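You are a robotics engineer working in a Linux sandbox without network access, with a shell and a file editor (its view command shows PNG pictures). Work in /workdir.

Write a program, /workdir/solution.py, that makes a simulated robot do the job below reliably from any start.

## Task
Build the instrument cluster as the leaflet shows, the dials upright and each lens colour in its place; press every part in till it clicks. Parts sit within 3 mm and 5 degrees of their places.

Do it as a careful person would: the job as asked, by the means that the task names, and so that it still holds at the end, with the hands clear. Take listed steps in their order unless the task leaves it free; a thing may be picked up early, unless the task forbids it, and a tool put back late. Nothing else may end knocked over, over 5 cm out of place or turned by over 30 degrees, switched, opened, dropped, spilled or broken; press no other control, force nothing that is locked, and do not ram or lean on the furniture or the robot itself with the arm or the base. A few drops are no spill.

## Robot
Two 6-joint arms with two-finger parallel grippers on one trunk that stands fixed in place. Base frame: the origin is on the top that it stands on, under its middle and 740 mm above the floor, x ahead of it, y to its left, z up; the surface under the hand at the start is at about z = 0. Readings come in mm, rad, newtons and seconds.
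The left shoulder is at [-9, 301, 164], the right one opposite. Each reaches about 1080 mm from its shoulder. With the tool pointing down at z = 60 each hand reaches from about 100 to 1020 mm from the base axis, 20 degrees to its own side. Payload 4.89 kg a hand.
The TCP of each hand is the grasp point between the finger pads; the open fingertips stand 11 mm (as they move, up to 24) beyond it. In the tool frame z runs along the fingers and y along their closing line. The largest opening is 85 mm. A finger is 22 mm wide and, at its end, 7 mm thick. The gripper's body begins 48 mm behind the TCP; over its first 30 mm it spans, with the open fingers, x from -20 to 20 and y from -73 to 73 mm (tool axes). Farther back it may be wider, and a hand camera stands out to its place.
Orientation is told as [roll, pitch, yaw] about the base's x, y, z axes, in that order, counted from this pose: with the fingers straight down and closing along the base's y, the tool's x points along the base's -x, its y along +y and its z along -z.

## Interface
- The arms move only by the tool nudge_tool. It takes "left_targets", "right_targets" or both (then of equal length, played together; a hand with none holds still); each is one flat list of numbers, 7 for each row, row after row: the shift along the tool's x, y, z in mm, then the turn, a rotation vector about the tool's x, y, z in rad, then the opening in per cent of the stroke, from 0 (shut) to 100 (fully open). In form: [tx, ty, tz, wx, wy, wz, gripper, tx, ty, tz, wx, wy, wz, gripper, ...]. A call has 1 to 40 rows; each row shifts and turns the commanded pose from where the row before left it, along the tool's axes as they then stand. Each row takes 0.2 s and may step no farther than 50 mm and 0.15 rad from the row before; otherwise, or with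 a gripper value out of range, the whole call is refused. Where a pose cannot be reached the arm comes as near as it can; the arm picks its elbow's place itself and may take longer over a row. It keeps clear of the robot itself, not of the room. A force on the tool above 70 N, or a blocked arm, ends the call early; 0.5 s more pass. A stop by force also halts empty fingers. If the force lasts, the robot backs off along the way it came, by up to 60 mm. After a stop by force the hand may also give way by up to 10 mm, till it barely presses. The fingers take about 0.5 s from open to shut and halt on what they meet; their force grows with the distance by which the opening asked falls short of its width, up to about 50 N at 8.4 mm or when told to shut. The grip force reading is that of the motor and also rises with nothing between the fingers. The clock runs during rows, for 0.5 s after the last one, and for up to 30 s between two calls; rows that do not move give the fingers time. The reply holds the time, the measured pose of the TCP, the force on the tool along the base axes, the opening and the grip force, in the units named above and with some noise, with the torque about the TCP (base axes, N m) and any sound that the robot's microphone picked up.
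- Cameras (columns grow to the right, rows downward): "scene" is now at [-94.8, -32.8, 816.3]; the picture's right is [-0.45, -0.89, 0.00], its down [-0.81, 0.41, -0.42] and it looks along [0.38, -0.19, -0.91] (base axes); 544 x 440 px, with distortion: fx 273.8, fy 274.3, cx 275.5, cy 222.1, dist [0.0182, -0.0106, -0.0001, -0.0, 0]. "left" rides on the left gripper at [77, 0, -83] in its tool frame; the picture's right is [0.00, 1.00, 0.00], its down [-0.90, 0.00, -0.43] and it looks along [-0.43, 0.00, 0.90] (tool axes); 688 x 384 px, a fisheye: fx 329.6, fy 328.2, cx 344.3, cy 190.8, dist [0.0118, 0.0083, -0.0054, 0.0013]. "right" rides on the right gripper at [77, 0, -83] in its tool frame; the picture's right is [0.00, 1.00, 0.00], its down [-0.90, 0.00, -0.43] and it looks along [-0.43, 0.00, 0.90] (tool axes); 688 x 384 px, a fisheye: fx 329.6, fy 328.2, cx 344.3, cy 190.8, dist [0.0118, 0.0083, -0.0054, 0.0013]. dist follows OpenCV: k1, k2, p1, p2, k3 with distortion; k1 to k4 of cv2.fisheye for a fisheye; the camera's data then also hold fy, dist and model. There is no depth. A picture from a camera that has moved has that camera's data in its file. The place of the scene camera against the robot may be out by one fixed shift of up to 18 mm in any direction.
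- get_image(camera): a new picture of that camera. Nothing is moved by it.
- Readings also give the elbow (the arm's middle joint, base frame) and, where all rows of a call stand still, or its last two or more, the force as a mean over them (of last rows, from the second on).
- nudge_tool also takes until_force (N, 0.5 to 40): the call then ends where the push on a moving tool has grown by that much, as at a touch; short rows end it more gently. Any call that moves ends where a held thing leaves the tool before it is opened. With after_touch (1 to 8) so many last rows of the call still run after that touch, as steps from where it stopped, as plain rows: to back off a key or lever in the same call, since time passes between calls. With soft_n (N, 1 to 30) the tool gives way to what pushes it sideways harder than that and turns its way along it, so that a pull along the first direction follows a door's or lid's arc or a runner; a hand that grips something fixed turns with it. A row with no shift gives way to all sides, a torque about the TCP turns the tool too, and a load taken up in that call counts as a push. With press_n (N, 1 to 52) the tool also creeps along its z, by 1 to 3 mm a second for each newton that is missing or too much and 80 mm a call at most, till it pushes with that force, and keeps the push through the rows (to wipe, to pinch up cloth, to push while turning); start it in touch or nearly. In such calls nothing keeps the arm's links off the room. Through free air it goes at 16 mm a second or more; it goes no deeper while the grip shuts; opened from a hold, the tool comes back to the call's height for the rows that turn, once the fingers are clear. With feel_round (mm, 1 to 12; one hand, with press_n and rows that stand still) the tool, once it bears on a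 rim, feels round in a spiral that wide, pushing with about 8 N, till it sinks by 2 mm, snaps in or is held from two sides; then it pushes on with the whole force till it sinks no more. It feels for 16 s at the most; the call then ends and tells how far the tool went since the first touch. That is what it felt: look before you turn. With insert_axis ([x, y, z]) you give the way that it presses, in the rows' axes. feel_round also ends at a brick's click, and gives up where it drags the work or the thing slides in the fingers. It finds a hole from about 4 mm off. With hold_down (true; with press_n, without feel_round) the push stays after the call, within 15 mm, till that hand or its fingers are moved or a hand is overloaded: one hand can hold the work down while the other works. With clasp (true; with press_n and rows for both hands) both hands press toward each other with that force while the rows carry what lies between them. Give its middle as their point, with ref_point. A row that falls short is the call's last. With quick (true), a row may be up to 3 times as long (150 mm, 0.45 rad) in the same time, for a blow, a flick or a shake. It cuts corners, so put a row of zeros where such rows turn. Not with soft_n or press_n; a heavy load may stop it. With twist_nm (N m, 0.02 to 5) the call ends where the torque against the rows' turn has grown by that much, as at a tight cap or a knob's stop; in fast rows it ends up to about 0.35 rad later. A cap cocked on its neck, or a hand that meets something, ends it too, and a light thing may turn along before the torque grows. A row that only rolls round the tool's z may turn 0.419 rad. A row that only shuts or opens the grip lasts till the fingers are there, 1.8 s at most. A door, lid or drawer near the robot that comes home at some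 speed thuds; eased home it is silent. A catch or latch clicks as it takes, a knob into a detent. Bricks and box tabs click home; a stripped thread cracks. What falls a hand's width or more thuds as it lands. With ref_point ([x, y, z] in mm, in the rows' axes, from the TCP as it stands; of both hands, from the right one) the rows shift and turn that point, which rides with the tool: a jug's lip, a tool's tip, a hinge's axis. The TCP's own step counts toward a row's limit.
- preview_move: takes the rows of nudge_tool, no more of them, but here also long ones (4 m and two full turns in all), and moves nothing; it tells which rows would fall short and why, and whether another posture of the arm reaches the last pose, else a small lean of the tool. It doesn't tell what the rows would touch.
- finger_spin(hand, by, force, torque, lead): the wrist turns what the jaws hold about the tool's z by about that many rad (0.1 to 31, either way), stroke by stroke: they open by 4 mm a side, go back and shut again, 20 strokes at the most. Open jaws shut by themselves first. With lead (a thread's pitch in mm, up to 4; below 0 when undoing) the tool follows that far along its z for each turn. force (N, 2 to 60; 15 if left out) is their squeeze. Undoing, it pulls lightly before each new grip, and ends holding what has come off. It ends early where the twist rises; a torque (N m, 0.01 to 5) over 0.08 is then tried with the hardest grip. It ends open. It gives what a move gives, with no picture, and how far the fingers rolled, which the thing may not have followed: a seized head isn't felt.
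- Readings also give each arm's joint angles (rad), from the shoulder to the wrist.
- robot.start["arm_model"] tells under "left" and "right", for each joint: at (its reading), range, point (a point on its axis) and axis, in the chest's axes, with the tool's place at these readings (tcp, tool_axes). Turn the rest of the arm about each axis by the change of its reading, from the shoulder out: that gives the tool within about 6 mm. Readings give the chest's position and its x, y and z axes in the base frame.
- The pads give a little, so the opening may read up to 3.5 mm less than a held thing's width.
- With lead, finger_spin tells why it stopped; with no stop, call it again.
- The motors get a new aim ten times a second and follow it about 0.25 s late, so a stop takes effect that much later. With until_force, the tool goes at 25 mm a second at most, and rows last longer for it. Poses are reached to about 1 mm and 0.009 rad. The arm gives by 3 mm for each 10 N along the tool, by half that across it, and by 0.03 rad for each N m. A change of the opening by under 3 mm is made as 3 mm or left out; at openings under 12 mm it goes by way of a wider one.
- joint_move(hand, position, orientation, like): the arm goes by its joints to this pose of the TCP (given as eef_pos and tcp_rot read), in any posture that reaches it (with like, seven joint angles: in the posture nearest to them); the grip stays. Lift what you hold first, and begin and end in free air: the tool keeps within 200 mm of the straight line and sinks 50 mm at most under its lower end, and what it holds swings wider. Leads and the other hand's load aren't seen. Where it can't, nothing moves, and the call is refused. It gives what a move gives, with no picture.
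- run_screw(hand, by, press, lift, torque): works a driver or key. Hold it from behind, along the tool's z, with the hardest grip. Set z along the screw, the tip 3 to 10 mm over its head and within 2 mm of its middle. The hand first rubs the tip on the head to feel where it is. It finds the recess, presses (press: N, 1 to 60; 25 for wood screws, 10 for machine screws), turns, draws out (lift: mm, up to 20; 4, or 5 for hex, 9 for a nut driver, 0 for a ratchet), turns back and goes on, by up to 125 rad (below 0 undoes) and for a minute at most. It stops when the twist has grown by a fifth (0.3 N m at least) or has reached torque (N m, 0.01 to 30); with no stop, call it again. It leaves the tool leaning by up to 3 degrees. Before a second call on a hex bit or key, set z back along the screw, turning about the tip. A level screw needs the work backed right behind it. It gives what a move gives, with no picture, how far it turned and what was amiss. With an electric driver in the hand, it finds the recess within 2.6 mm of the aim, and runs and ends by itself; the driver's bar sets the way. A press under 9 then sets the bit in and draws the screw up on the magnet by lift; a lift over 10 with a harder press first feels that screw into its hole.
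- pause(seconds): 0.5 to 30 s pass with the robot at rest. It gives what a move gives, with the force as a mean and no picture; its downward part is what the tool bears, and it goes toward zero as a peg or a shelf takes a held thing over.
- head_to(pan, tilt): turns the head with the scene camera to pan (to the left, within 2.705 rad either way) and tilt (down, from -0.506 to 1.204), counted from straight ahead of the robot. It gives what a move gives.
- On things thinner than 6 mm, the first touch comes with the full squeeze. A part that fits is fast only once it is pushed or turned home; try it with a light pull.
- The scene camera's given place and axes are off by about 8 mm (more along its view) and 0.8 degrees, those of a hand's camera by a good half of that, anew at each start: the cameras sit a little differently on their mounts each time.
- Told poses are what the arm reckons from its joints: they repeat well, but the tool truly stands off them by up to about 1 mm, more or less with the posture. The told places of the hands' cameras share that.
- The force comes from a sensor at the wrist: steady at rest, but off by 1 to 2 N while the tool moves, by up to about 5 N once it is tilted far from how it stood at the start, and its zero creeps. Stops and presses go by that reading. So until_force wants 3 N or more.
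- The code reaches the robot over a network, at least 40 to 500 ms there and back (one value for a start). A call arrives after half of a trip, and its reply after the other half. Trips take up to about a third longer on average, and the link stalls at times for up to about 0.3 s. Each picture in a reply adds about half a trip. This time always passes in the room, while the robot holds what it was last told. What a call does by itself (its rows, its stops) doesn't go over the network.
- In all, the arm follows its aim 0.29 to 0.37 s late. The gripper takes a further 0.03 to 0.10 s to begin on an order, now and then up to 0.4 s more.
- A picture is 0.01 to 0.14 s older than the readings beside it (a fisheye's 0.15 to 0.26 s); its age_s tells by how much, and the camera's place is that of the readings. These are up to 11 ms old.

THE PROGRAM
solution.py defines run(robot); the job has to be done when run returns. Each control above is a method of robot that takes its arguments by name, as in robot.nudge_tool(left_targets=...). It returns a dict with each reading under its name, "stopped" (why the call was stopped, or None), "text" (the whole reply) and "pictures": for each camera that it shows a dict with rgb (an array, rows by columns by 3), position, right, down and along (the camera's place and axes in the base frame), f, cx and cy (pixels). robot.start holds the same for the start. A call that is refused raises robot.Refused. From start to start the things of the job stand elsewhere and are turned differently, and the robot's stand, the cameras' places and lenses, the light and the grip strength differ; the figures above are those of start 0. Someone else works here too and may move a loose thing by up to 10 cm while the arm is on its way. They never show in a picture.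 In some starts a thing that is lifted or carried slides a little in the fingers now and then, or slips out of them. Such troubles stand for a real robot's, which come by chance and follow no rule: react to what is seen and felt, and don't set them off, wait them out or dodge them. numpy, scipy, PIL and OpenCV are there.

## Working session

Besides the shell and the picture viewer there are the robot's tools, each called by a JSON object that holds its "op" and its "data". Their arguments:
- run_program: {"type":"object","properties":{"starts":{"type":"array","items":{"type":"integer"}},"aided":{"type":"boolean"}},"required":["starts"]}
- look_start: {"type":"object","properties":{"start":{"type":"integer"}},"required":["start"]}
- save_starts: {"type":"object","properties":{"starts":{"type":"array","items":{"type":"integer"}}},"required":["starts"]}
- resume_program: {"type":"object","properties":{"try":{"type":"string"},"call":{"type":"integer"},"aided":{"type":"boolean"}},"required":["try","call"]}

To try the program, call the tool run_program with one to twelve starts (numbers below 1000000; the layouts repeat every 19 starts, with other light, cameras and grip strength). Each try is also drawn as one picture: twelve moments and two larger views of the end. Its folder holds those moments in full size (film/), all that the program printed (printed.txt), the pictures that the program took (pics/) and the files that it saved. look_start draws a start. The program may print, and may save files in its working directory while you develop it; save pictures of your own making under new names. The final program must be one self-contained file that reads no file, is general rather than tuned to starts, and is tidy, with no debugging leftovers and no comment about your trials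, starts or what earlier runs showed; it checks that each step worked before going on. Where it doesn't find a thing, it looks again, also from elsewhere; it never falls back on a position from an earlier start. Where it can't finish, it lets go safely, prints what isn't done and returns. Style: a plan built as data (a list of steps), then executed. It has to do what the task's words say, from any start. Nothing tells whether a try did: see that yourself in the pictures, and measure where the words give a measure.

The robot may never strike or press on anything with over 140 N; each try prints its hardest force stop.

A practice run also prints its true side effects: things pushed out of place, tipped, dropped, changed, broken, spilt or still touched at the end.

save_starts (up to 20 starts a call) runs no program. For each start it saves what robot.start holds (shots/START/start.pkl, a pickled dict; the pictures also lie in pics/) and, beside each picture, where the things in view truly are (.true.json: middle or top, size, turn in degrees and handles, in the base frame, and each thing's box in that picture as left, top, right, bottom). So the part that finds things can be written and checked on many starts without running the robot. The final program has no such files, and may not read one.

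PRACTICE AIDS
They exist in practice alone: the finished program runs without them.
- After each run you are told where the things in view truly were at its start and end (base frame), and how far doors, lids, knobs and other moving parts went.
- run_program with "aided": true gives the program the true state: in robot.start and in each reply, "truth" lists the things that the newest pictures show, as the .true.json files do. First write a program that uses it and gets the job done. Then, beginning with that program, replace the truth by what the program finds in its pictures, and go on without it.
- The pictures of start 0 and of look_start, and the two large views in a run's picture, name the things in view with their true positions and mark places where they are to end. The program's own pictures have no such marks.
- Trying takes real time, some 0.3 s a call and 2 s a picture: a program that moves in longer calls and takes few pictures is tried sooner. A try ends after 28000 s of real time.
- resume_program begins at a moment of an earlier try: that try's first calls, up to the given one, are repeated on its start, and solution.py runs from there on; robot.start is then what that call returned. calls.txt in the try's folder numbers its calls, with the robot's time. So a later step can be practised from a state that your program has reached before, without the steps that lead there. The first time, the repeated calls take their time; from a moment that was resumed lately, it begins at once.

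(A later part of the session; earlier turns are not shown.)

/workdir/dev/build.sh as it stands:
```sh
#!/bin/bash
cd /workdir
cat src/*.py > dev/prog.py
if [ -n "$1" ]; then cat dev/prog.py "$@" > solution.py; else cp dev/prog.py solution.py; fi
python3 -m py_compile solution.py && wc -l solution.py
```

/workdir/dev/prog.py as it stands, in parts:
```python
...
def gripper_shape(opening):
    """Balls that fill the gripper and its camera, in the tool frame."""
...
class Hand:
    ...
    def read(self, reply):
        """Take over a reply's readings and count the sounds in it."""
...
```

```bash
cd /workdir; cat src/e_stray.py; cat dev/t_log.py; cat dev/d1.py
```

```text
# ---------------------------------------------------------------------------------------------
# Finding a part that has fallen: it may lie anywhere, and any way up
# ---------------------------------------------------------------------------------------------

PAD_SPOTS = [*itertools.product((-5.5, 0, 5.5), (5, 10)), *itertools.product((-8, 0, 8), (1.5, 3))]
STRAY_LEANS = (0, 0.3, -0.3, 0.55, -0.55, 0.8, -0.75, 1.08)
SLANTS, CHANCE = np.arange(8) * np.pi / 8, 0.3


class Sighting:
    """A picture, the known parts that are to be masked out in it, and perhaps an earlier one from the same place."""

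    def __init__(self, view, known, before=None):
        self.whole, self.view, self.before = view, view.without(known), before

    def change(self, grid, height, colour):
        """How surely each cell shows something new of this colour, and how well it is seen."""
        colours, clear = self.view.flatten(grid, height)
        (low, seen), (high, _) = (self.before.altered(channels=spread(self.before.channels, None)).flatten(grid, height)
                                  for spread in (cv2.erode, cv2.dilate))
        change = np.linalg.norm((colours - np.clip(colours, low, high)) * [0.5, 1, 1], axis=-1)
        steepness = unit(self.view.place - grid.points(height))[..., 2]
        return ramp(change, 0.05, 0.15) * shade(colour, colours), clear * seen * ramp(steepness, 0.5, 0.8)

    def edges(self, grid, place, lightness):
        """For each slant and cell: above 0 on a new edge that runs so, below 0 off it, 0 where that cannot be told."""
        def strengths(view):
            colours, clear = view.flatten(grid, place[2])
            pixel = np.linalg.norm(view.place - place) / view.focal[0] / grid.cell
            colours = np.float32(np.tanh(colours * [0.5, 1, 1]) * [2 * lightness, 1, 1] * pixel)
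            along_x, along_y = np.gradient(cv2.GaussianBlur(colours, (0, 0), 1.0), axis=(0, 1))
            slopes = np.float32([np.linalg.norm(along_y * np.cos(slant) - along_x * np.sin(slant), axis=-1)
                                 for slant in SLANTS])
            crest = ndimage.maximum_filter(slopes.max(0), 2 * round(2 * pixel) + 1) + 1e-9
            grain = 0.007 + 0.013 * lightness
            return np.maximum(slopes - 0.5 * np.roll(slopes, 4, 0), 0) ** 2 / crest / (crest + grain), clear

        new, telling = strengths(self.view)
        if self.before:
            old, seen = strengths(self.before)
            telling = telling * seen * ramp(old, 0.5, 0.15)
        return (new - CHANCE) * telling


def new_places(kind, sightings, bench):
    """Where the pictures agree on something new of the kind's size, and how well; clearest first."""
    grid, strengths = Grid((-60, -820), (620, 240), 3.0), []
    heights = bench.floor + kind.height / 2 + np.arange(0, 50, 12)
    for height in heights:
        changes, weights = np.reshape([sighting.change(grid, height, kind.colour) for sighting in sightings],
                                      (-1, 2, *grid.points().shape[:2])).swapaxes(0, 1)
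        agreement = (changes * weights).sum(0) / (weights.sum(0) + 0.5)
        strengths.append(ndimage.gaussian_filter(agreement ** 2, 0.6 * kind.radius / grid.cell))
    strength, level = np.max(strengths, 0), np.argmax(strengths, 0)
    peaks = np.argwhere((strength > 0.03) & (strength == ndimage.maximum_filter(strength, 11)))
    found = [(np.r_[grid.place(peak), heights[level[peak]]], strength[peak]) for peak in map(tuple, peaks)]
    return sorted((pair for pair in found if bench.heights[tuple(MAP.index(pair[0]))] < 65), key=lambda pair: -pair[1])


@functools.lru_cache(None)
def round_contours(kind, slope):
    """Points, tangents and weights of the edges that an upright round part shows to an eye that leans toward x."""
    edges, (across, aside, toward) = [], about_y(slope).T
    for (radius, low, weight), (next_radius, high, _) in zip(kind.profile, kind.profile[1:] + kind.profile[:1]):
        edges += [(x * radius, y * radius, low, -y, x, 0, weight) for x, y in circle(24) if radius]
        if radius == next_radius > 0 and high > low:
            heights = np.linspace(low, high, int(6 * (high - low) / radius) + 3)[1:-1]
            edges += [(0, side * radius, height, 0, 0, 1, weight) for side in (-1, 1) for height in heights]
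    points, tangents, weights = np.split(np.array(edges), [3, 6], 1)
    picture, section = np.column_stack([across, aside]), np.float32(kind.profile)[:, :2].copy()
    outline = cv2.convexHull(np.float32(points @ picture))
    outer = [cv2.pointPolygonTest(outline, tuple(point), True) < 0.6 for point in points @ picture]
    seen = [all(cv2.pointPolygonTest(section, (np.hypot(x, y), z), True) < 0.3 for x, y, z in ray)
            for ray in points[:, None] + np.arange(1.0, 2 * kind.radius, 1.5)[:, None] * toward]
    weights = np.where(outer, 1, weights[:, 0]) * np.linalg.norm(tangents @ picture, axis=1)
    return points[seen], tangents[seen], weights[seen]


def turned_over(kind, tilt):
    """The part's frame when it is turned about its y, told from the lowest level under its middle."""
    axes = about_y(tilt)
    return pose([-kind.height / 2 * axes[0, 2], 0, -(kind.skin @ axes[2]).min()], axes) if tilt else np.eye(4)


def toppled(kind, tilt):
    """The kind of thing that a part is while it lies tilted."""
    if not tilt:
        return kind
    own = turned_over(kind, tilt)
    skin, half = carry(own, kind.skin), kind.height / 2

    def solid(u, v, w):
        u, v, w = carry(inverse(own), np.column_stack([u, v, w])).T
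        return kind.solid(u, v, half + np.abs(w - half))

    holds = []
    for (waist, width), yaw, lean, (aside, depth) in itertools.product(kind.waists, ENDWISE, STRAY_LEANS, PAD_SPOTS):
        axes, tip = attitude(yaw, lean), fingertip(width)
        tool = pose(carry(own, waist) - axes @ [aside, 0, tip - depth], axes)
        lacking = 1.5 - carry(tool, [[side * PAD_WIDTH / 2, 0, tip] for side in (-1, 1)])[:, 2].min()
        if lacking < 4.5:
            holds.append(Grip(shifted(tool, max(lacking, 0) * UP), width, lean, fits=lean > 0.7, edge=depth < 5))
    outline = cv2.convexHull(np.float32(skin[:, :2]))[:, 0]
    return Kind(kind.name, skin[:, 2].max(), outline, solid, patches=[], rims=[], level=0, grips=holds)


@dataclass
class Stray:
    """A part's middle and axes, and how well the pictures bear that out."""
    kind: Kind
    middle: np.ndarray
    axes: np.ndarray
    score: float = -np.inf
    views: list = None

    @property
    def frame(self):
        return pose(self.middle - self.kind.height / 2 * self.axes[:, 2], self.axes)

    @property
    def axis(self):
        """Of a round part, toward the end that belongs on top; of the cover, its x."""
        return self.axes @ self.kind.upright[2, :3] if self.kind.profile else self.axes[:, 0]

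    @property
    def lowest(self):
        return carry(self.frame, self.kind.skin if self.kind.profile else self.kind.shape[:, :3])[:, 2].min()

    @property
    def tilt(self):
        """Its turn about its y from how it should lie; a little counts as none."""
        tilt = np.arccos(np.clip(self.axis[2], -1, 1)) - np.arccos(self.kind.upright[2, 2])
        return tilt if self.kind.profile and abs(tilt) > 0.25 else 0.0

    def contours(self, eye):
        """Points, tangents and weights of the edges that it shows to an eye."""
        frame = self.frame @ inverse(self.kind.upright)
        eye = carry(inverse(frame), eye)
        if self.kind.profile:
            frame = frame @ pose(0, about_z(np.arctan2(eye[1], eye[0])))
            points, tangents, weights = round_contours(self.kind, round(np.arccos(unit(eye)[2]), 1))
        else:
            points = np.vstack([rim.outline(eye) for rim in self.kind.rims])
            tangents, weights = np.vstack([rim.tangents for rim in self.kind.rims]), np.ones(len(points))
        return carry(frame, points), tangents @ frame[:3, :3].T, weights

    def telltale(self, views):
        """Above 0 if a dial's needle or a lens's dark mouth shows at the end where it should, below 0 if not."""
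        def lightness(view, radius):
            channels, _ = view.sample(view.project(carry(self.frame, radius * circle(36) @ np.eye(2, 3)))[None])
            return channels[0, :, 0]

        def mouth(view):
            return np.median(lightness(view, self.kind.mouth + 0.8) - lightness(view, self.kind.mouth - 1.6))

        facing = [(view, unit(view.place - self.middle) @ self.axis) for view in views]
        signs = ([needle(view, self)[1] / 0.04 for view, cosine in facing if cosine > 0.5] if self.kind.needle else
                 [mouth(view) / 0.08 for view, cosine in facing if cosine < -0.5])
        return np.median(signs) - 1 if signs else 0.0

    def sits_in(self, seat, keyed):
        """Whether it stands in its seat, so that only the push is missing."""
        offset = self.middle - carry(seat.frame, self.kind.height / 2 * UP)
        straight = np.linalg.norm(turn_between(seat.frame, self.frame)) < 0.13 if keyed else self.axis[2] > 0.97
        return straight and np.hypot(*offset[:2]) < 3 and offset[2] < 8

    def parts(self):
        """The stray as a part to be gripped; as several, if it stands on its head and so has no heading."""
        if not self.kind.profile:
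            return [Part(self.kind, self.frame, 1.0)]
        pointer = self.axes[:, 0] if self.kind.needle and not self.tilt else self.axis
        turns = ANY_YAW[ANY_YAW >= 0] if self.tilt and abs(self.axis[2]) > 0.97 else np.zeros(1)
        place = self.middle - carry(turned_over(self.kind, self.tilt), self.kind.height / 2 * UP)[2] * UP
        kind = toppled(self.kind, self.tilt)
        return [Part(kind, pose(place, about_z(yaw)), 1.0) for yaw in np.arctan2(pointer[1], pointer[0]) + turns]


class EdgeFit:
    """The new edges that pictures show round a place, flattened at its height, to rate a stray's pose against."""

    def __init__(self, kind, place, sightings, floor):
        self.place, self.floor, self.eyes = place, floor, [sighting.view.place for sighting in sightings]
        self.grid = Grid.around(place, 2 * kind.radius + 35, max(0.5, kind.radius / 70))
        self.edges = np.array([sighting.edges(self.grid, place, kind.lightness) for sighting in sightings], np.float32)

    def flat(self, eye, points):
        return eye[:2] + (points - eye)[..., :2] * (self.place[2] - eye[2]) / (points - eye)[..., 2:]

    def best_shifted(self, stray, shifts, edges):
        """The stray, scored, after that one of the shifts which lays its contours best on the edges."""
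        totals, count, strides = 0.0, 0.0, [edges.shape[3], 1]
        for eye, seen in zip(self.eyes, edges):
            points, tangents, weights = stray.contours(eye)
            here = self.flat(eye, points)
            along = self.flat(eye, points + 0.1 * tangents) - here
            slants = np.rint(np.arctan2(along[:, 1], along[:, 0]) / SLANTS[1]).astype(int) % len(SLANTS)
            cells = slants * seen[0].size + self.grid.index(here) @ strides
            moves = self.flat(eye, stray.middle + shifts) - self.flat(eye, stray.middle)
            moved = cells[:, None] + np.rint(moves / self.grid.cell).astype(int) @ strides
            totals, count = totals + np.float32(weights) @ seen.take(moved, mode="clip"), count + weights.sum()
        sunk = np.maximum(self.floor - 1.5 - stray.lowest - shifts[:, 2], 0)
        scores = totals / np.sqrt(count) - 0.5 * sunk
        return replace(stray, middle=stray.middle + shifts[scores.argmax()], score=scores.max())

    def improved(self, strays, turns, step, reach, keep):
        """The best few that differ from each other, of the strays after each turn and up to reach steps aside."""
        slack = 2 * round(0.6 * step / self.grid.cell - 0.2) + 1
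        edges = ndimage.maximum_filter(self.edges, (1, 1, slack, slack))
        shifts = step * np.array(list(itertools.product(range(-reach, reach + 1), repeat=3)))
        rated = [self.best_shifted(replace(stray, axes=stray.axes @ turn), shifts, edges)
                 for stray in strays for turn in Rotation.from_rotvec(turns).as_matrix()]
        best = []
        for stray in sorted(rated, key=lambda stray: -stray.score):
            if len(best) < keep and all(stray.axis @ other.axis < 0.9 for other in best):
                best.append(stray)
        return best


def fit_stray(kind, place, sightings, floor):
    """Try a part every way up round a place, ever more finely, until its edges lie on new ones in the pictures."""
    sightings = [sighting for sighting in sightings if unit(sighting.view.place - place)[2] > 0.6
                 and sighting.view.flatten(Grid.around(place, kind.radius, 4.0), place[2])[1].mean() > 0.4]
    sightings = sorted(sightings, key=lambda sighting: np.linalg.norm(sighting.view.place - place))[:10]
    if len(sightings) < 2:
        return Stray(kind, place, np.eye(3))
    coarse, upright = min(kind.radius / 8, 4.0), kind.upright[:3, :3]
    if kind.profile:
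        attitudes = [about_z(yaw) @ about_y(tilt) @ upright for tilt in np.radians(range(0, 181, 18))
                     for yaw in np.linspace(0, 2 * np.pi, int(1 + 19 * np.sin(tilt)), endpoint=False)]
        nudges = np.array(list(itertools.product((-1, 0, 1), (-1, 0, 1), (0,)))) @ upright
        passes = [(0.15, coarse / 2, 2, 8), (0.08, 0.7, 2, 4), (0.04, 0.5, 2, 1)]
    else:
        attitudes = [about_z(yaw) for yaw in np.radians(range(0, 360, 5))]
        nudges = np.array(list(itertools.product((-1, 0, 1), (-1, 0, 1), (-0.5, 0, 0.5))))
        passes = [(0.27, coarse, 4, 8), (0.14, coarse, 3, 6), (0.07, 2.5, 2, 4), (0.04, 1.2, 2, 2), (0.02, 0.6, 2, 1)]
    fit = EdgeFit(kind, place, sightings, floor)
    best = fit.improved([Stray(kind, place, axes) for axes in attitudes], np.zeros((1, 3)), coarse, 6, 16)
    for turn, step, reach, keep in passes:
        best = fit.improved(best, turn * nudges, step, reach, keep)
    views = [sighting.whole for sighting in sightings]
    stray = replace(best[0], views=views)
    if kind.needle or kind.mouth:
        flipped = replace(stray, axes=stray.axes @ about_y(np.pi))
        stray = max(stray, flipped, key=lambda either: either.telltale(views))
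    if kind.needle:
        angle, _ = max((needle(view, stray) for view in views), key=lambda found: found[1])
        stray.axes = stray.axes @ about_z(angle - kind.needle)
    return stray


import pickle, time, re
DEV = dict(pics=True); RESUME = None
plain_run = run
def run(robot):
    log = open('log.txt', 'w'); rec = []; states = {}; state = dict(n=0, clock=0, truth=None)
    def L(*a): print('%4d %5.0f' % (state['n'], state['clock']), *a, file=log, flush=True)
    class R:
        start = robot.start; Refused = robot.Refused
        def __getattr__(s, name):
            def f(**k):
                r = getattr(robot, name)(**k); state['n'] += 1; state['clock'] = r.get('clock', state['clock'])
                if name == 'get_image':
                    state['truth'] = r.get('truth'); h = A.hand
                    rec.append(dict(n=state['n'], tool=h.pose, pic=r['pictures'][k['camera']], truth=r.get('truth'), width=h.width, tag=state.pop('tag', 'look'),
                                    kind=A.kind and A.kind.name, hold=A.grip and A.grip.hold, mount=A.camera.mount))
                elif name == 'nudge_tool':
                    snd = re.findall(r'heard[^\n]*', r['text']); opt = {x: y for x, y in k.items() if 'targets' not in x and x != 'insert_axis'}
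                    if r['stopped'] or snd or 'press_n' in opt:
                        L('   ', opt, np.round(r['right_eef_pos'], 1), 'F', np.round(r['right_wrist_force']), 'w', r['right_grip_width'], snd, (r['stopped'] or '')[:150])
                elif name == 'preview_move' and 'every row is in reach' not in r['text']:
                    L('    preview:', r['text'][:130].replace('\n', ' '))
                return r
            return f
    if RESUME:
        R.start = dict(RESUME['start'], **robot.start); state['n'] = RESUME['n']
    A = Assembler(R())
    import builtins; globals()['print'] = lambda *a, file=None, flush=True: builtins.print(*a, file=file, flush=True) or file or L('  SAY', *a)
    def peek(tag, kind, frame):
        if not state['truth'] or not DEV['pics']: return
        state['tag'] = tag; A.robot.get_image(camera='right'); t = state['truth']; t = t['things'] if isinstance(t, dict) else t
        h = 6 if kind is BULB else kind.height / 2; c = carry(frame, [0, 0, h]); t = [x for x in t or [] if kind.name in x['name']]
        if t:
            x = min(t, key=lambda x: np.linalg.norm(np.array(x['centre']) - c))
            L('   ', tag, 'truth-belief', np.round(np.array(x['centre']) - c, 1), 'z', x['foot_top_z'], 'yaw', x['yaw'], 'bel', round(np.degrees(np.arctan2(frame[1, 0], frame[0, 0]))), 'w', A.hand.width)
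    def wrap_(name, after=None, before=None):
        f = getattr(A, name)
        def g(*a, **k):
            if before: before(*a)
            r = f(*a, **k)
            if after: after(r, *a)
            return r
        setattr(A, name, g)
    D = lambda u: 'at %s az%d lean%.2f w%d fit%d edge%d room%.1f free%d' % (str(u.part.place.round().astype(int)) + ('' if u.grip.drag is None else ' DRAG%s' % u.grip.drag.round()), np.degrees(np.arctan2(u.tool[1, 1], u.tool[0, 1])) - 90, u.grip.lean, u.grip.width, u.grip.fits, u.grip.edge, u.room, u.freedom)
    held = lambda: A.hand.pose @ inverse(A.grip.hold)
    def save(st):
        L('STEP', st.kind.name, st.where); b = A.bench; ser = lambda ps: [(p.kind.name, p.frame, p.score) for p in ps]
        states[state['n']] = dict(step=PLAN.index(st), cam=(A.camera.mount, A.camera.tints), floor=b.floor, fixed=ser(b.fixed), loose=ser(b.loose), hints=ser(b.hints), done=[(PLAN.index(k), b.fixed.index(p)) for k, p in A.done.items()], heights=b.heights.astype('f2'), aim=A.hand.aim, opening=A.hand.opening, shoulder=A.linkage.shoulder, others=A.linkage.others)
    wrap_('carry_out', before=save)
    wrap_('approach', lambda r, *a: L('  take', D(r), 'score %.2f' % r.part.score))
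    wrap_('take', lambda r, *a: (L('  gripped', A.hand.width), DEV.get('all') and peek('gripped', A.kind, held())))
    wrap_('lower', lambda r, *a: L('  lowered', D(r), 'miss', (A.hand.pose[:3, 3] - r.tool[:3, 3]).round(1)))
    wrap_('press_home', lambda r, p: L('  PRESS_HOME', p.kind.name, r))
    wrap_('release', lambda r, u: DEV.get('all') and peek('released', u.part.kind, u.part.frame), lambda u: L('  release miss', (held()[:3, 3] - u.part.place).round(1), 'F', A.hand.force.round()))
    st0 = A.hand.settle
    def settle(goal, point, *a):
        m = []; mv = A.hand.move
        def rec_(*x, **k):
            m.append((*(carry(goal, point) - carry(A.hand.pose, point))[:2].round(1), *(turn_between(A.hand.pose, goal) * 1000).round())); return mv(*x, **k)
        A.hand.move = rec_
        try: st0(goal, point, *a)
        finally: del A.hand.move
        DEV.setdefault('settle', []).append(m); pickle.dump(DEV['settle'], open('settle.pkl', 'wb'))
    A.hand.settle = settle
    def truth_of(kind):
        t = {}
        for r in rec[-25:]:
            for x in (r['truth']['things'] if isinstance(r['truth'], dict) else r['truth']) or []:
                if kind.name in x['name']: t[x['name'], tuple(np.round(np.array(x['centre']) / 6))] = x
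        return list(t.values())
    def located(r, kind):
        DEV['locates'][-1]['end'] = state['n']; pickle.dump(DEV['locates'], open('loc.pkl', 'wb'))
        s = r; t = min(truth_of(kind) or [None], key=lambda x: x and np.linalg.norm(np.array(x['centre']) - s.middle))
        L('  LOCATED', kind.name, s.middle.round(1), 'axis', s.axis.round(2), 'tilt', round(np.degrees(s.tilt)), 'score %.1f' % s.score, 'TRUE', t and {k: v for k, v in t.items() if k in ('centre', 'yaw', 'tilt', 'foot_top_z')}, 'cpu', round(time.process_time()))
    def locating(kind):
        L('  LOCATE', kind.name, 'cpu', round(time.process_time())); b = A.bench; ser = lambda ps: [(p.kind.name, p.frame, p.score) for p in ps]
        DEV.setdefault('locates', []).append(dict(n=state['n'], kind=kind.name, fixed=ser(b.fixed), loose=ser(b.loose), floor=b.floor, heights=b.heights.astype('f2'), cam=(A.camera.mount, A.camera.tints),
            memories=[(v.tool, [p.kind.name for p in f], [p.frame for p in f]) for v, f in A.memories]))
        pickle.dump(DEV['locates'], open('loc.pkl', 'wb'))
    wrap_('locate', located, locating)
    wrap_('search', before=lambda k: L('  SEARCH', k.name)); wrap_('retrieve', lambda r, k: L('  RETRIEVED', k.kind.name, k.kind in A.astray)); wrap_('come_down', before=lambda u: A.astray and L('  rescue', D(u)))
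    DEV['L'], DEV['state'] = L, state
    wrap_('survey', before=lambda *a: L('  SURVEY'))
    try: main(A)
    finally:
        pickle.dump(rec, open('rec.pkl', 'wb')); pickle.dump(states, open('states.pkl', 'wb')); print('calls', state['n'], 'clock', state['clock'], 'cpu', round(time.process_time()))
def restore(A):
    S = RESUME; K = {k.name: k for k in LOOSE_KINDS + [HOUSING, RACK]}; b = A.bench; de = lambda ps: [Part(K[n], f, s) for n, f, s in ps]
    A.camera.mount, A.camera.tints = S['cam']; b.floor = S['floor']; b.fixed, b.loose, b.hints = de(S['fixed']), de(S['loose']), de(S['hints'])
    b.heap_up(S['heights'].astype(float)); A.hand.aim, A.hand.opening, A.linkage.shoulder = S['aim'], S['opening'], S['shoulder']
    A.linkage.others = S.get('others', HEAD_POST)
    A.done = {PLAN[k]: b.fixed[i] for k, i in S.get('done', [])}
    R = pickle.load(open(S['dir'] + '/rec.pkl', 'rb')); states = pickle.load(open(S['dir'] + '/states.pkl', 'rb')); first = states[min(states)]
    def view(r): return View(r['pic'], r['tool'], A.camera, np.vstack([*A.linkage.links(r['tool']), A.linkage.others, placed(r['tool'], gripper_shape(round(r['width'])))]))
    A.memories = [(view(r).bared(de(first['loose'])), b.fixed[:2]) for r in R if r['n'] <= min(states)]
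    if any(p.kind is COVER for p in b.fixed):
        del A.memories[len(SURVEY):]
        n, at = min((n, s) for n, s in states.items() if s['step'] == 8)
        if S.get('retaken'): A.memories += [(view(r).bared(de(at['loose'])), b.fixed[:10]) for r in [r for r in R if r['n'] <= n][-4:]]
def main(A):
    global Assembler
    if RESUME: restore(A); A.prepare = lambda: None
    del PLAN[DEV.get('last', 99):]
    if 'setup' in DEV: DEV['setup'](A)
    Assembler = lambda robot: A
    plain_run(A.robot)
"""dry run of the planner on true layouts"""
from data import *
import time
from multiprocessing import Pool
cv2.setNumThreads(1)
def world(s):
    f=f'/tmp/w{s}.pkl'
    if not os.path.exists(f):
        V,tr,b=prep(s); pickle.dump((tr,b.floor,[p.frame for p in b.fixed]),open(f,'wb'))
    tr,floor,F=pickle.load(open(f,'rb')); b=Bench(); b.floor=floor; b.fixed=[Part(HOUSING,F[0]),Part(RACK,F[1])]
    b.loose=[true_part(t) for t in tr if kind_of(t['name'])]
    for p in b.loose: p.frame[2,3]=floor; p.score=1
    b.heap_up(pickle.load(open(f'/tmp/bench{s}.pkl','rb'))[1]*~b.shadow([0,0,1e6])); return b
def one(s):
    b=world(s); pl=Planner(LK,b); at=aimed(np.r_[300,-250,330.],attitude(0,.25)); out=[]; t0=time.time()
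    H=[]
    def go(goal,shape,loaded=False):
        a=at
        if loaded:
            outward=(placed(a,shape)[:,:3]-LK.shoulder)*[1,1,0]; d=np.linalg.norm(outward,axis=1); lack=106-d.min()
            if lack>0: a=shifted(a,2*UP+lack*outward[d.argmin()]/d.min())
        w=next(pl.ways(a,goal,shape,loaded),None)
        if w and loaded: H.extend((placed(t,shape)[:,2]-shape[:,3]).min() for t in w[1:-2])
        return w is not None
    for st in PLAN:
        parts=[p for p in b.loose if p.kind is st.kind]; part=parts[0]; tag=st.kind.name[:3]
        for k in range(4):
            for t in itertools.islice(pl.takes(st,part),25):
                lp=t.lookout
                if b.room(placed(lp,gripper_shape(70.)))>=3 and go(lp,gripper_shape(70.)): break
            else: tag+='!NOTAKE%s'%part.place[:2].round().astype(int).tolist(); b.forget(part); break
            if t.grip.drag is not None: part.frame=shifted(part.frame,t.grip.drag); tag+='D%d'%np.linalg.norm(t.grip.drag); continue
            b.forget(part); at=t.tool; sh=np.vstack([gripper_shape(t.grip.width),load_shape(st.kind,t.grip)])
            tag+=('F' if not t.grip.fits else '')+('(r%.1f)'%t.room if t.room<2 else '')
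            for u in itertools.islice(pl.seats(st,t.grip) if t.grip.fits else pl.rests(st.kind,t.grip,at[:3,3]),12):
                if go(shifted(u.tool,13*UP),sh,True): break
            else: tag+='!NOPUT'; break
            at=shifted(u.tool,25*UP)
            if t.grip.fits: b.fixed.append(u.part); tag+='(s%.1f)'%u.room if u.room<1.5 else ''; break
            part=u.part; b.loose.append(part)
        out.append(tag)
    print(s,int(time.time()-t0),' '.join(out),np.percentile(H,[25,50,75,95]).round(),flush=True)
if __name__=='__main__': Pool(2).map(one,list(map(int,sys.argv[1:])),1)
```

```bash
cd /workdir; python3 - <<'EOF'
import glob
fs=sorted(glob.glob('src/*.py'))
for f in fs:
    s=open(f).read().rstrip('\n')+'\n'
    if f!=fs[-1]: s+='\n\n'
    open(f,'w').write(s)
EOF
dev/build.sh; cat dev/data.py | head -60
cat > /tmp/eq.py <<'EOF'
import importlib.util, numpy as np, sys, ast
def load(p,n):
    sp=importlib.util.spec_from_file_location(n,p); m=importlib.util.module_from_spec(sp); sys.modules[n]=m; sp.loader.exec_module(m); return m
A=load('/tmp/prog_before.py','A'); B=load('/workdir/dev/prog.py','B')
rng=np.random.default_rng(0); P=rng.uniform(-110,110,(3,20000)); P[2]=np.abs(P[2])/2
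for a,b in zip(A.LOOSE_KINDS+[A.HOUSING,A.RACK],B.LOOSE_KINDS+[B.HOUSING,B.RACK]):
    d=[]
    for f in a.__dataclass_fields__:
        x,y=getattr(a,f),getattr(b,f,'MISSING')
        if f=='solid': ok=np.allclose(x(*P),y(*P))
        elif f=='patches': ok=len(x)==len(y) and all(i[0]==j[0] and (i[1](P[0]/3,P[1]/3)==j[1](P[0]/3,P[1]/3)).all() and (i[1](P[0],P[1])==j[1](P[0],P[1])).all() for i,j in zip(x,y))
        elif f=='rims': ok=len(x)==len(y) and all(np.allclose(i.places,j.places) and np.allclose(i.normals,j.normals) and np.allclose(i.profile,j.profile) and i.contrast==j.contrast for i,j in zip(x,y))
        elif f=='grips': ok=len(x)==len(y) and all(np.allclose(i.hold,j.hold) and (i.width,i.lean,i.fits,i.edge)==(j.width,j.lean,j.fits,j.edge) for i,j in zip(x,y))
        else: ok=repr(x)==repr(y)
        if not ok: d.append(f)
    print(a.name,d)
for o in (0,12,40,85): print(np.allclose(A.gripper_shape(o),B.gripper_shape(o)),end=' ')
print(np.allclose(A.HEAD_POST,B.HEAD_POST))
# per-function AST diff without docstrings
def fns(p):
    t=ast.parse(open(p).read()); out={}
    def strip(n):
        for m in ast.walk(n):
            if isinstance(m,(ast.FunctionDef,ast.ClassDef)) and ast.get_docstring(m): m.body=m.body[1:] or [ast.Pass()]
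    strip(t)
    for n in t.body:
        if isinstance(n,ast.FunctionDef): out[n.name]=ast.unparse(n)
        if isinstance(n,ast.ClassDef):
            for m in n.body:
                if isinstance(m,ast.FunctionDef): out[n.name+'.'+m.name]=ast.unparse(m)
    return out
a,b=fns('/tmp/prog_before.py'),fns('/workdir/dev/prog.py')
print([k for k in a if k not in b],[k for k in b if k not in a]); print([k for k in a if k in b and a[k]!=b[k]])
# undefined / unused names
import builtins,re
src=open('/workdir/dev/prog.py').read(); t=ast.parse(src)
defined=set(dir(builtins))|{n.id for n in ast.walk(t) if isinstance(n,ast.Name) and isinstance(n.ctx,ast.Store)}|{n.name for n in ast.walk(t) if isinstance(n,(ast.FunctionDef,ast.ClassDef))}|{n.arg for n in ast.walk(t) if isinstance(n,ast.arg)}|set(vars(B))|{n.name for n in ast.walk(t) if isinstance(n,ast.ExceptHandler)}
print('undefined',{n.id for n in ast.walk(t) if isinstance(n,ast.Name)}-defined)
names={n.name for n in ast.walk(t) if isinstance(n,(ast.FunctionDef,ast.ClassDef))}|{k for k in vars(B) if not k.startswith('__')}
print('unused',[n for n in names if len(re.findall(r'\b'+n+r'\b',src))<2])
EOF
python3 /tmp/eq.py
```

```text
1996 solution.py
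import glob,pickle,json,os,sys
from prog import *
from tools import save,grid as tile
START=pickle.load(open('/workdir/shots/0/start.pkl','rb')); LK=Linkage(START,"right")
def survey_runs(): return {int(f.split('start')[1].split('/')[0]):f for f in sorted(glob.glob('/workdir/runs/01[345]_*/survey.pkl'))}
def mkview(T,p,mount,w=85):
    return View(p,T,mount,np.vstack([*LK.links(T),HEAD_POST,placed(T,gripper_shape(w))]))
def survey(s):
    o=pickle.load(open(survey_runs()[s],'rb')); m=Camera(); V=[mkview(T,p,m) for T,p,_ in o]; tr={}
    for _,_,t in o:
        t=t['things'] if isinstance(t,dict) else t
        for x in t: tr[(x['name'],tuple(x['centre']))]=x
    return V,list(tr.values())
def u8(a): return np.clip(a,0,255).astype(np.uint8)
def up(a): return np.ascontiguousarray(a[::-1,::-1])
def close(s,run='016'):
    o=pickle.load(open(f'/workdir/runs/{run}_start{s}/close.pkl','rb')); m=Camera(); tr={}
    for _,_,t,_ in o:
        t=t['things'] if isinstance(t,dict) else t
        for x in t: tr[(x['name'],tuple(x['centre']))]=x
    return [(mkview(T,p,m),tag,T) for T,p,_,tag in o],list(tr.values())
KINDS={k.name:k for k in (BULB,SPEEDOMETER,FUEL_GAUGE,LARGE_BEZEL,SMALL_BEZEL,ORANGE_LENS,GREEN_LENS,BLUE_LENS,RED_LENS,COVER)}
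def kind_of(n): return KINDS.get(n.replace('warning ','').replace('cluster ',''))
def true_part(t):
    k=kind_of(t['name']); cen=np.array(t['centre'],float); a=np.radians(t['yaw']+90)
    if k.needle: cen-=2*heading(a)
    if k is COVER: cen-=heading(a)
    if k is BULB: a-=np.pi/2
    return Part(k,pose([cen[0],cen[1],t['foot_top_z'][0]],about_z(a)))
def vis(v,mode='cool'):
    c=v.channels
    if mode=='cool': return u8(np.dstack([128+c[...,1]*200]*3))
    l=c[...,0]+4.75; d=c[...,1]-0.42; g=c[...,2]+0.05; r=np.stack([-d/2-g/3,2*g/3,d/2-g/3],-1); e=np.exp(r); return u8(e/e.mean(-1,keepdims=True)*np.exp(l)[...,None]-6)
def overlay(v,p,size=300,span=4,mode='cool',mag=1.25):
    pts=np.vstack([r.outline(carry(inverse(p.frame),v.place)) for r in p.kind.rims]); px=v.project(carry(p.frame,pts))
    c=(px.max(0)+px.min(0))/2; h=(px.max(0)-px.min(0)).max()/2*mag
    g=np.stack(np.meshgrid(np.linspace(-h,h,size),np.linspace(-h,h,size)),-1)+c
    im=cv2.remap(vis(v,mode),g.astype('f4'),None,cv2.INTER_CUBIC); f=lambda q:tuple(int(x) for x in ((q-c+h)/(2*h)*(size-1)).round())
    for q in px: cv2.circle(im,f(q),1,(255,0,0),-1)
    for q in trace(v,p,span)[1]: cv2.circle(im,f(q),1,(0,255,0),-1)
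    return up(im)
def calibrated(s):
    V,tr=close(s); H=candidates(V[3][0],HOUSING,np.array([330,-250.]),60)[0]
    refine(H,[v for v,tag,_ in V if tag=='survey'],(6,4)); sh=refine(H,[v for v,tag,_ in V if tag in('survey','housing')],(14,9,5,3,2,2),True)
    return V,tr,H,sh
def prep_file(s):
    return sorted(glob.glob(f'/workdir/runs/*_start{s}/prep.pkl'))[-1]
def prep(s):
    """views (calibrated), truth, housing"""
    o=pickle.load(open(prep_file(s),'rb')); m=Camera(); V=[mkview(x[0],x[1],m,round(x[3])) for x in o]; tr={}
    for x in o:
        t=x[2]; t=t['things'] if isinstance(t,dict) else t
        for y in t or []: tr[(y['name'],tuple(y['centre']))]=y
    a=Assembler.__new__(Assembler); a.bench=Bench(); f=f'/tmp/cal{s}.pkl'
    if os.path.exists(f): m.mount,F,RF=pickle.load(open(f,'rb'))
    else:
        H=find_fixture(HOUSING,V[:9],np.mean(SURVEY,0),240,0); refine(H,V[:9],(8,5)); refine(H,V,(14,9,5,3,2,2),True); F=H.frame; a.bench.floor=F[2,3]
        R=find_fixture(RACK,V[:9],H.place-[110,0,0],80,F[2,3]); refine(R,V[:9]); RF=R.frame; pickle.dump((m.mount,F,RF),open(f,'wb'))
    a.bench.floor=F[2,3]; a.bench.fixed=[Part(HOUSING,F),Part(RACK,RF)]
    return V,list(tr.values()),a.bench
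cover []
speedometer []
fuel gauge []
large bezel []
small bezel []
orange lens []
green lens []
blue lens []
red lens []
bulb []
housing []
rack []
True True True True True
['wrap'] ['Rim.tangents', 'rectangle', 'cover_kind', 'housing_kind', 'rack_kind']
['View.project', 'lens_kind', 'dial_kind', 'bezel_kind', 'bulb_kind', 'candidates', 'trace', 'refine', 'toppled', 'Stray.contours', 'Stray.telltale', 'Bench.notice', 'Bench.best', 'Bench.forget', 'Bench.room', 'Planner.seats', 'Planner.rests', 'Planner.ways', 'Assembler.go', 'Assembler.look']
undefined set()
unused []
```

```bash
cd /workdir/dev; time python3 d1.py $(seq 38 56) 2>&1 | cut -c1-220
```

```text
39 6 bul bulF bulF bulF(r1.9) bulF spe fue covF lar sma gre red ora blu ora(s1.0) [19. 37. 59. 74.]
38 8 bulF bulF bulF bulF bulF spe fue covF lar sma gre red ora blu oraF [19. 27. 59. 74.]
40 7 bulF bul bulF bulF bulF spe fue covF lar sma gre red ora blu ora [19. 37. 48. 74.]
41 8 bulF bul bulF bulF bulF spe fue covF lar sma gre red ora bluF ora [19. 27. 59. 74.]
42 7 bul bulF bul bulF bulF spe fue cov lar sma greF red ora blu ora [19. 27. 41. 74.]
43 7 bul bulD12F bul bulF bulF spe fue cov lar sma gre red ora bluF ora [27. 37. 59. 74.]
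44 7 bulF bul bulF bulF bulF spe fue covF lar sma gre redF ora blu ora [19. 37. 43. 74.]
45 9 bulF bulF bul bulF bulF spe fue cov larF sma greF redF ora blu ora [19. 27. 59. 74.]
46 7 bulF bulF bulF(r1.4) bulF bulF spe fue covF larF sma gre red ora blu ora [19. 37. 59. 74.]
47 6 bulF bul bulF bulF bulF spe fue covF lar sma gre red ora blu ora [19. 37. 59. 74.]
48 7 bul bulF bulF bulF bulF spe fue covF lar sma greF red ora blu ora [27. 37. 59. 74.]
49 9 bulF bul bulF bulF bulF spe fue covF lar sma gre redF ora blu ora [19. 37. 59. 74.]
50 9 bulF bulF bul bulF bulF speF fueF covFF lar sma gre redF ora blu ora [19. 27. 59. 74.]
51 8 bulF bulF bulF bulF bulF spe fue cov lar sma greF red ora blu ora [19. 37. 37. 74.]
52 8 bulF(r1.7) bulF bulF bulF bulF spe fue covF larF smaF gre red ora blu ora [19. 37. 59. 74.]
53 8 bulF bulF bulF bulF bulF spe fue covF lar sma greF red ora blu ora [19. 27. 59. 74.]
54 9 bulF bulF bulF bul bulF spe fue covF lar sma greF red ora blu oraF [26. 37. 59. 74.]
55 8 bulF bulF bulF bulF bulF spe fue covF lar sma gre redF ora blu ora [19. 19. 41. 74.]
56 7 bul bulF bulF bul bulF spe fue covF larF sma gre red ora blu ora [19. 27. 47. 74.]
real	1m22.448s
user	2m37.266s
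sys	0m2.025s
```

```bash
cd /workdir; cat >> /tmp/eq.py <<'EOF'
import difflib
for k in a:
    if k in b and a[k]!=b[k] and not k.endswith('_kind'):
        print('==',k)
        for l in difflib.unified_diff(a[k].split('\n'),b[k].split('\n'),n=0,lineterm=''):
            if l[0] in '+-' and l[:3] not in('+++','---'): print(l[:260])
EOF
python3 /tmp/eq.py | sed -n '/^==/,$p'; cd dev; cat s3.py | head -30; ls ../cases | head -50
```

```text
== View.project
-    return local[..., :2] * (angle * np.polyval(self.lens, angle ** 2) / aside)[..., None] * self.focal + self.centre
+    bent = angle * np.polyval(self.lens, angle ** 2)
+    return local[..., :2] * (bent / aside)[..., None] * self.focal + self.centre
== candidates
-        if np.abs(place[:2] - middle[:2]).max() <= half and all((apart(place, o.place) > 1.2 * kind.radius for o in found)):
+        alone = all((apart(place, other.place) > 1.2 * kind.radius for other in found))
+        if alone and np.abs(place[:2] - middle[:2]).max() <= half:
== trace
-    tangents = np.vstack([rim.normals for rim in rims]) @ [[0, 1, 0], [-1, 0, 0]]
+    tangents = np.vstack([rim.tangents for rim in rims])
== refine
-            return np.concatenate([((view.project(carry(part.frame, points)) - pixels) * normals).sum(1) + 0.3 * x[0] for view, (points, pixels, normals, _) in zip(views, traces)] + [0.3 * x[:1], 0.03 * x[1:]])
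+            offsets = [((view.project(carry(part.frame, points)) - pixels) * normals).sum(1) + 0.3 * x[0] for view, (points, pixels, normals, _) in zip(views, traces)]
+            return np.concatenate([*offsets, 0.3 * x[:1], 0.03 * x[1:]])
== toppled
-    return Kind(kind.name, skin[:, 2].max(), cv2.convexHull(np.float32(skin[:, :2]))[:, 0], solid, [], [], 0, grips=holds)
+    outline = cv2.convexHull(np.float32(skin[:, :2]))[:, 0]
+    return Kind(kind.name, skin[:, 2].max(), outline, solid, patches=[], rims=[], level=0, grips=holds)
== Stray.contours
-        tangents, weights = (np.vstack([rim.normals for rim in self.kind.rims]) @ [[0, 1, 0], [-1, 0, 0]], np.ones(len(points)))
+        tangents, weights = (np.vstack([rim.tangents for rim in self.kind.rims]), np.ones(len(points)))
== Stray.telltale
+    def lightness(view, radius):
+        channels, _ = view.sample(view.project(carry(self.frame, radius * circle(36) @ np.eye(2, 3)))[None])
+        return channels[0, :, 0]
+
-        rim, hollow = (view.sample(view.project(carry(self.frame, radius * circle(36) @ np.eye(2, 3)))[None])[0][0, :, 0] for radius in (self.kind.mouth + 0.8, self.kind.mouth - 1.6))
-        return np.median(rim - hollow)
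+        return np.median(lightness(view, self.kind.mouth + 0.8) - lightness(view, self.kind.mouth - 1.6))
== Bench.notice
-    seen = [(part.score - apart(part.place, view.place) / 1500, part) for view, kind in itertools.product(views, kinds) for part in recognise(view, kind, view.place + [40, 0, 0] if middle is None else middle, half, self.floor)]
-    old = [(part.score - 0.1, part) for part in self.loose + self.hints if not any((new.kind is part.kind and new.score > SURE and new.overlaps(part) for _, new in seen))]
+    middles = [view.place + AHEAD if middle is None else middle for view in views]
+    seen = [(part.score - apart(part.place, view.place) / 1500, part) for view, place in zip(views, middles) for kind in kinds for part in recognise(view, kind, place, half, self.floor)]
+    fresh = [part for _, part in seen if part.score > SURE]
+    old = [(part.score - 0.1, part) for part in self.loose + self.hints if not any((new.kind is part.kind and new.overlaps(part) for new in fresh))]
-        if not any((part.overlaps(other) for other in self.fixed + kept)) and (not any((is_gone(view, part) for view in views))):
+        taken = any((part.overlaps(other) for other in self.fixed + kept))
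+        if not taken and (not any((is_gone(view, part) for view in views))):
-    self.loose, self.hints = ([part for part in kept if part.score > SURE], [part for part in kept if part.score <= SURE])
+    self.loose = [part for part in kept if part.score > SURE]
+    self.hints = [part for part in kept if part.score <= SURE]
== Bench.best
-    return max((part for part in self.loose + self.hints if part.kind is kind), key=lambda part: part.score, default=None)
+    parts = [part for part in self.loose + self.hints if part.kind is kind]
+    return max(parts, key=lambda part: part.score, default=None)
== Bench.forget
-    self.loose, self.hints = ([other for other in parts if other is not part] for parts in (self.loose, self.hints))
+    self.loose = [other for other in self.loose if other is not part]
+    self.hints = [other for other in self.hints if other is not part]
== Bench.room
-    return (np.minimum(self.distance(shape[:, :3], but), shape[:, 2] - self.floor + 4.5) - margined(shape[:, 3])).min()
+    distances = np.minimum(self.distance(shape[:, :3], but), shape[:, 2] - self.floor + 4.5)
+    return (distances - margined(shape[:, 3])).min()
== Planner.seats
-    return self.ranked([(self.seat(step, yaw), grip) for yaw in ([0.0] if step.keyed else ANY_YAW)], LETTING_GO, GIVE)
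+    yaws = [0.0] if step.keyed else ANY_YAW
+    return self.ranked([(self.seat(step, yaw), grip) for yaw in yaws], LETTING_GO, GIVE)
== Planner.rests
-            if stance.room > 3 and any((other and other.room > 4 and (other.freedom > SURE_FREEDOM) for other in again)):
+            if stance.room > 3 and any((new and new.room > 4 and (new.freedom > SURE_FREEDOM) for new in again)):
== Planner.ways
+
+    def clear_height(tool, low):
+        heights = (low + more for more in (0, 8, 18, 28, 40, 55, 80, 130))
+        return next((height for height in heights if clear(raised(tool, height))), low)
-        lows = [max(least, 0 if loaded and 0 < k < len(track) - 1 else underside(tool)) for k, tool in enumerate(track)]
-        heights = [next((low + more for more in (0, 8, 18, 28, 40, 55, 80, 130) if clear(raised(tool, low + more))), low) for tool, low in zip(track, lows)]
-        way = list(map(raised, track, ndimage.grey_dilation(np.array(heights, float), structure=ramps, mode='nearest')))
+        heights = [clear_height(tool, max(least, 0 if loaded and 0 < k < len(track) - 1 else underside(tool))) for k, tool in enumerate(track)]
+        heights = ndimage.grey_dilation(np.array(heights, float), structure=ramps, mode='nearest')
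+        way = list(map(raised, track, heights))
== Assembler.go
-    if self.bench.room(self.linkage.links(goal)[1]) < 3 or (not self.grip and self.bench.room(placed(goal, self.shape())) < 3):
+    if self.bench.room(self.linkage.links(goal)[1]) < 3:
+        return False
+    if not self.grip and self.bench.room(placed(goal, self.shape())) < 3:
== Assembler.look
-    shape = np.vstack([*self.linkage.links(tool), self.linkage.others, placed(tool, gripper_shape(round(self.hand.width)))])
+    gripper = placed(tool, gripper_shape(round(self.hand.width)))
+    shape = np.vstack([*self.linkage.links(tool), self.linkage.others, gripper])
from stray import *
ims=[]
for n in [n for n in cases(sys.argv[1] if len(sys.argv)>1 else '')]:
    if pickle.load(open('/workdir/cases/'+n+'.pkl','rb'))['kind']!='cover': continue
    c=Case(n); pl=[np.r_[a,b] for a,b in new_places(c.kind,c.sightings,c.bench)] if c.sightings else [np.r_[c.at+[6,-5,-4],1]]; t1=time.time()
    print(n,brief(c.truth),[((p[:3]-c.at).round().astype(int).tolist(),round(p[3],2)) for p in pl[:3]],len(c.near))
    if not pl: continue
    p=min(pl,key=lambda p:apart(p,c.at))
    for S in ([c.sightings] if c.sightings else [])+[c.sightings+c.near]:
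        t1=time.time(); s=fit_stray(c.kind,p[:3],S,c.bench.floor)
        print('    ',(s.middle-c.at).round(1),'yaw %d tilt %d sc %.1f  %.0fs'%(np.degrees(np.arctan2(*s.axis[1::-1]))-90,np.degrees(np.arccos(s.axes[2,2])),s.score,time.time()-t1),flush=True)
    for v in (c.close+[x.view for x in c.sightings])[:2]: ims.append(crop(v,c.at,c.kind.radius*1.2,260,pts=s.contours(v.place)[0]))
sheet(ims,6)
035_85_00.pkl
037_20_00.pkl
037_20_01.pkl
037_20_07.pkl
037_20_12.pkl
037_20_13.pkl
037_20_18.pkl
037_20_23.pkl
037_20_24.pkl
037_20_25.pkl
037_20_26.pkl
037_20_27.pkl
037_20_28.pkl
037_20_29.pkl
037_20_30.pkl
037_20_31.pkl
037_21_00.pkl
037_21_01.pkl
037_21_02.pkl
037_21_03.pkl
037_21_04.pkl
037_21_10.pkl
037_21_11.pkl
037_25_00.pkl
037_25_04.pkl
037_25_05.pkl
037_25_06.pkl
037_25_07.pkl
037_25_08.pkl
037_25_09.pkl
037_25_10.pkl
037_25_11.pkl
037_26_00.pkl
037_26_01.pkl
037_26_02.pkl
037_26_03.pkl
044_86_00.pkl
044_86_01.pkl
044_86_04.pkl
044_86_05.pkl
044_86_06.pkl
045_88_00.pkl
045_88_01.pkl
045_88_02.pkl
047_95_00.pkl
047_95_01.pkl
047_95_02.pkl
```

```bash
cd /workdir; rm -rf /tmp/src_tidy; cp -r src /tmp/src_tidy; dev/build.sh dev/t_log.py; cat dev/ls.sh dev/lg.sh; df -h /workdir | tail -1
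```

```text
2103 solution.py
#!/bin/bash
# ls.sh RUN : only the troubles
for d in /workdir/runs/$1*; do echo "== $d"; grep -E "DROP|LOCATED|SAY|GAVE|RETRIEVED.*False|limit|PRESS_HOME" $d/log.txt | sed -e "s/'foot_top_z'/z/; s/'centre'://; s/'//g; s/\.0\([],]\)/\1/g; s/   */ /g; s/; the commanded.*//; s/SAY The [a-z ]* for [a-z0-9 ]*:/ /; s/ cpu [0-9]*$//" | cut -c1-190; done
#!/bin/bash
# lg.sh RUN : condensed log
for d in /workdir/runs/$1*; do echo "== $d"; sed -e 's/stopped in row [0-9]* (right hand): //; s/the force on the tool changed.*/TOUCH/; s/it sank and bears.*/SANK/; s/truth-belief/t-b/; s/   */ /g; s/; the commanded.*//' $d/log.txt | awk '/preview:/{n++; if(n>2) next} !/preview:/{if(n>2) print "   ("n" previews)"; n=0} {print}' | cut -c1-200; done
/dev/vda        252G   11G   71G  13% /
```

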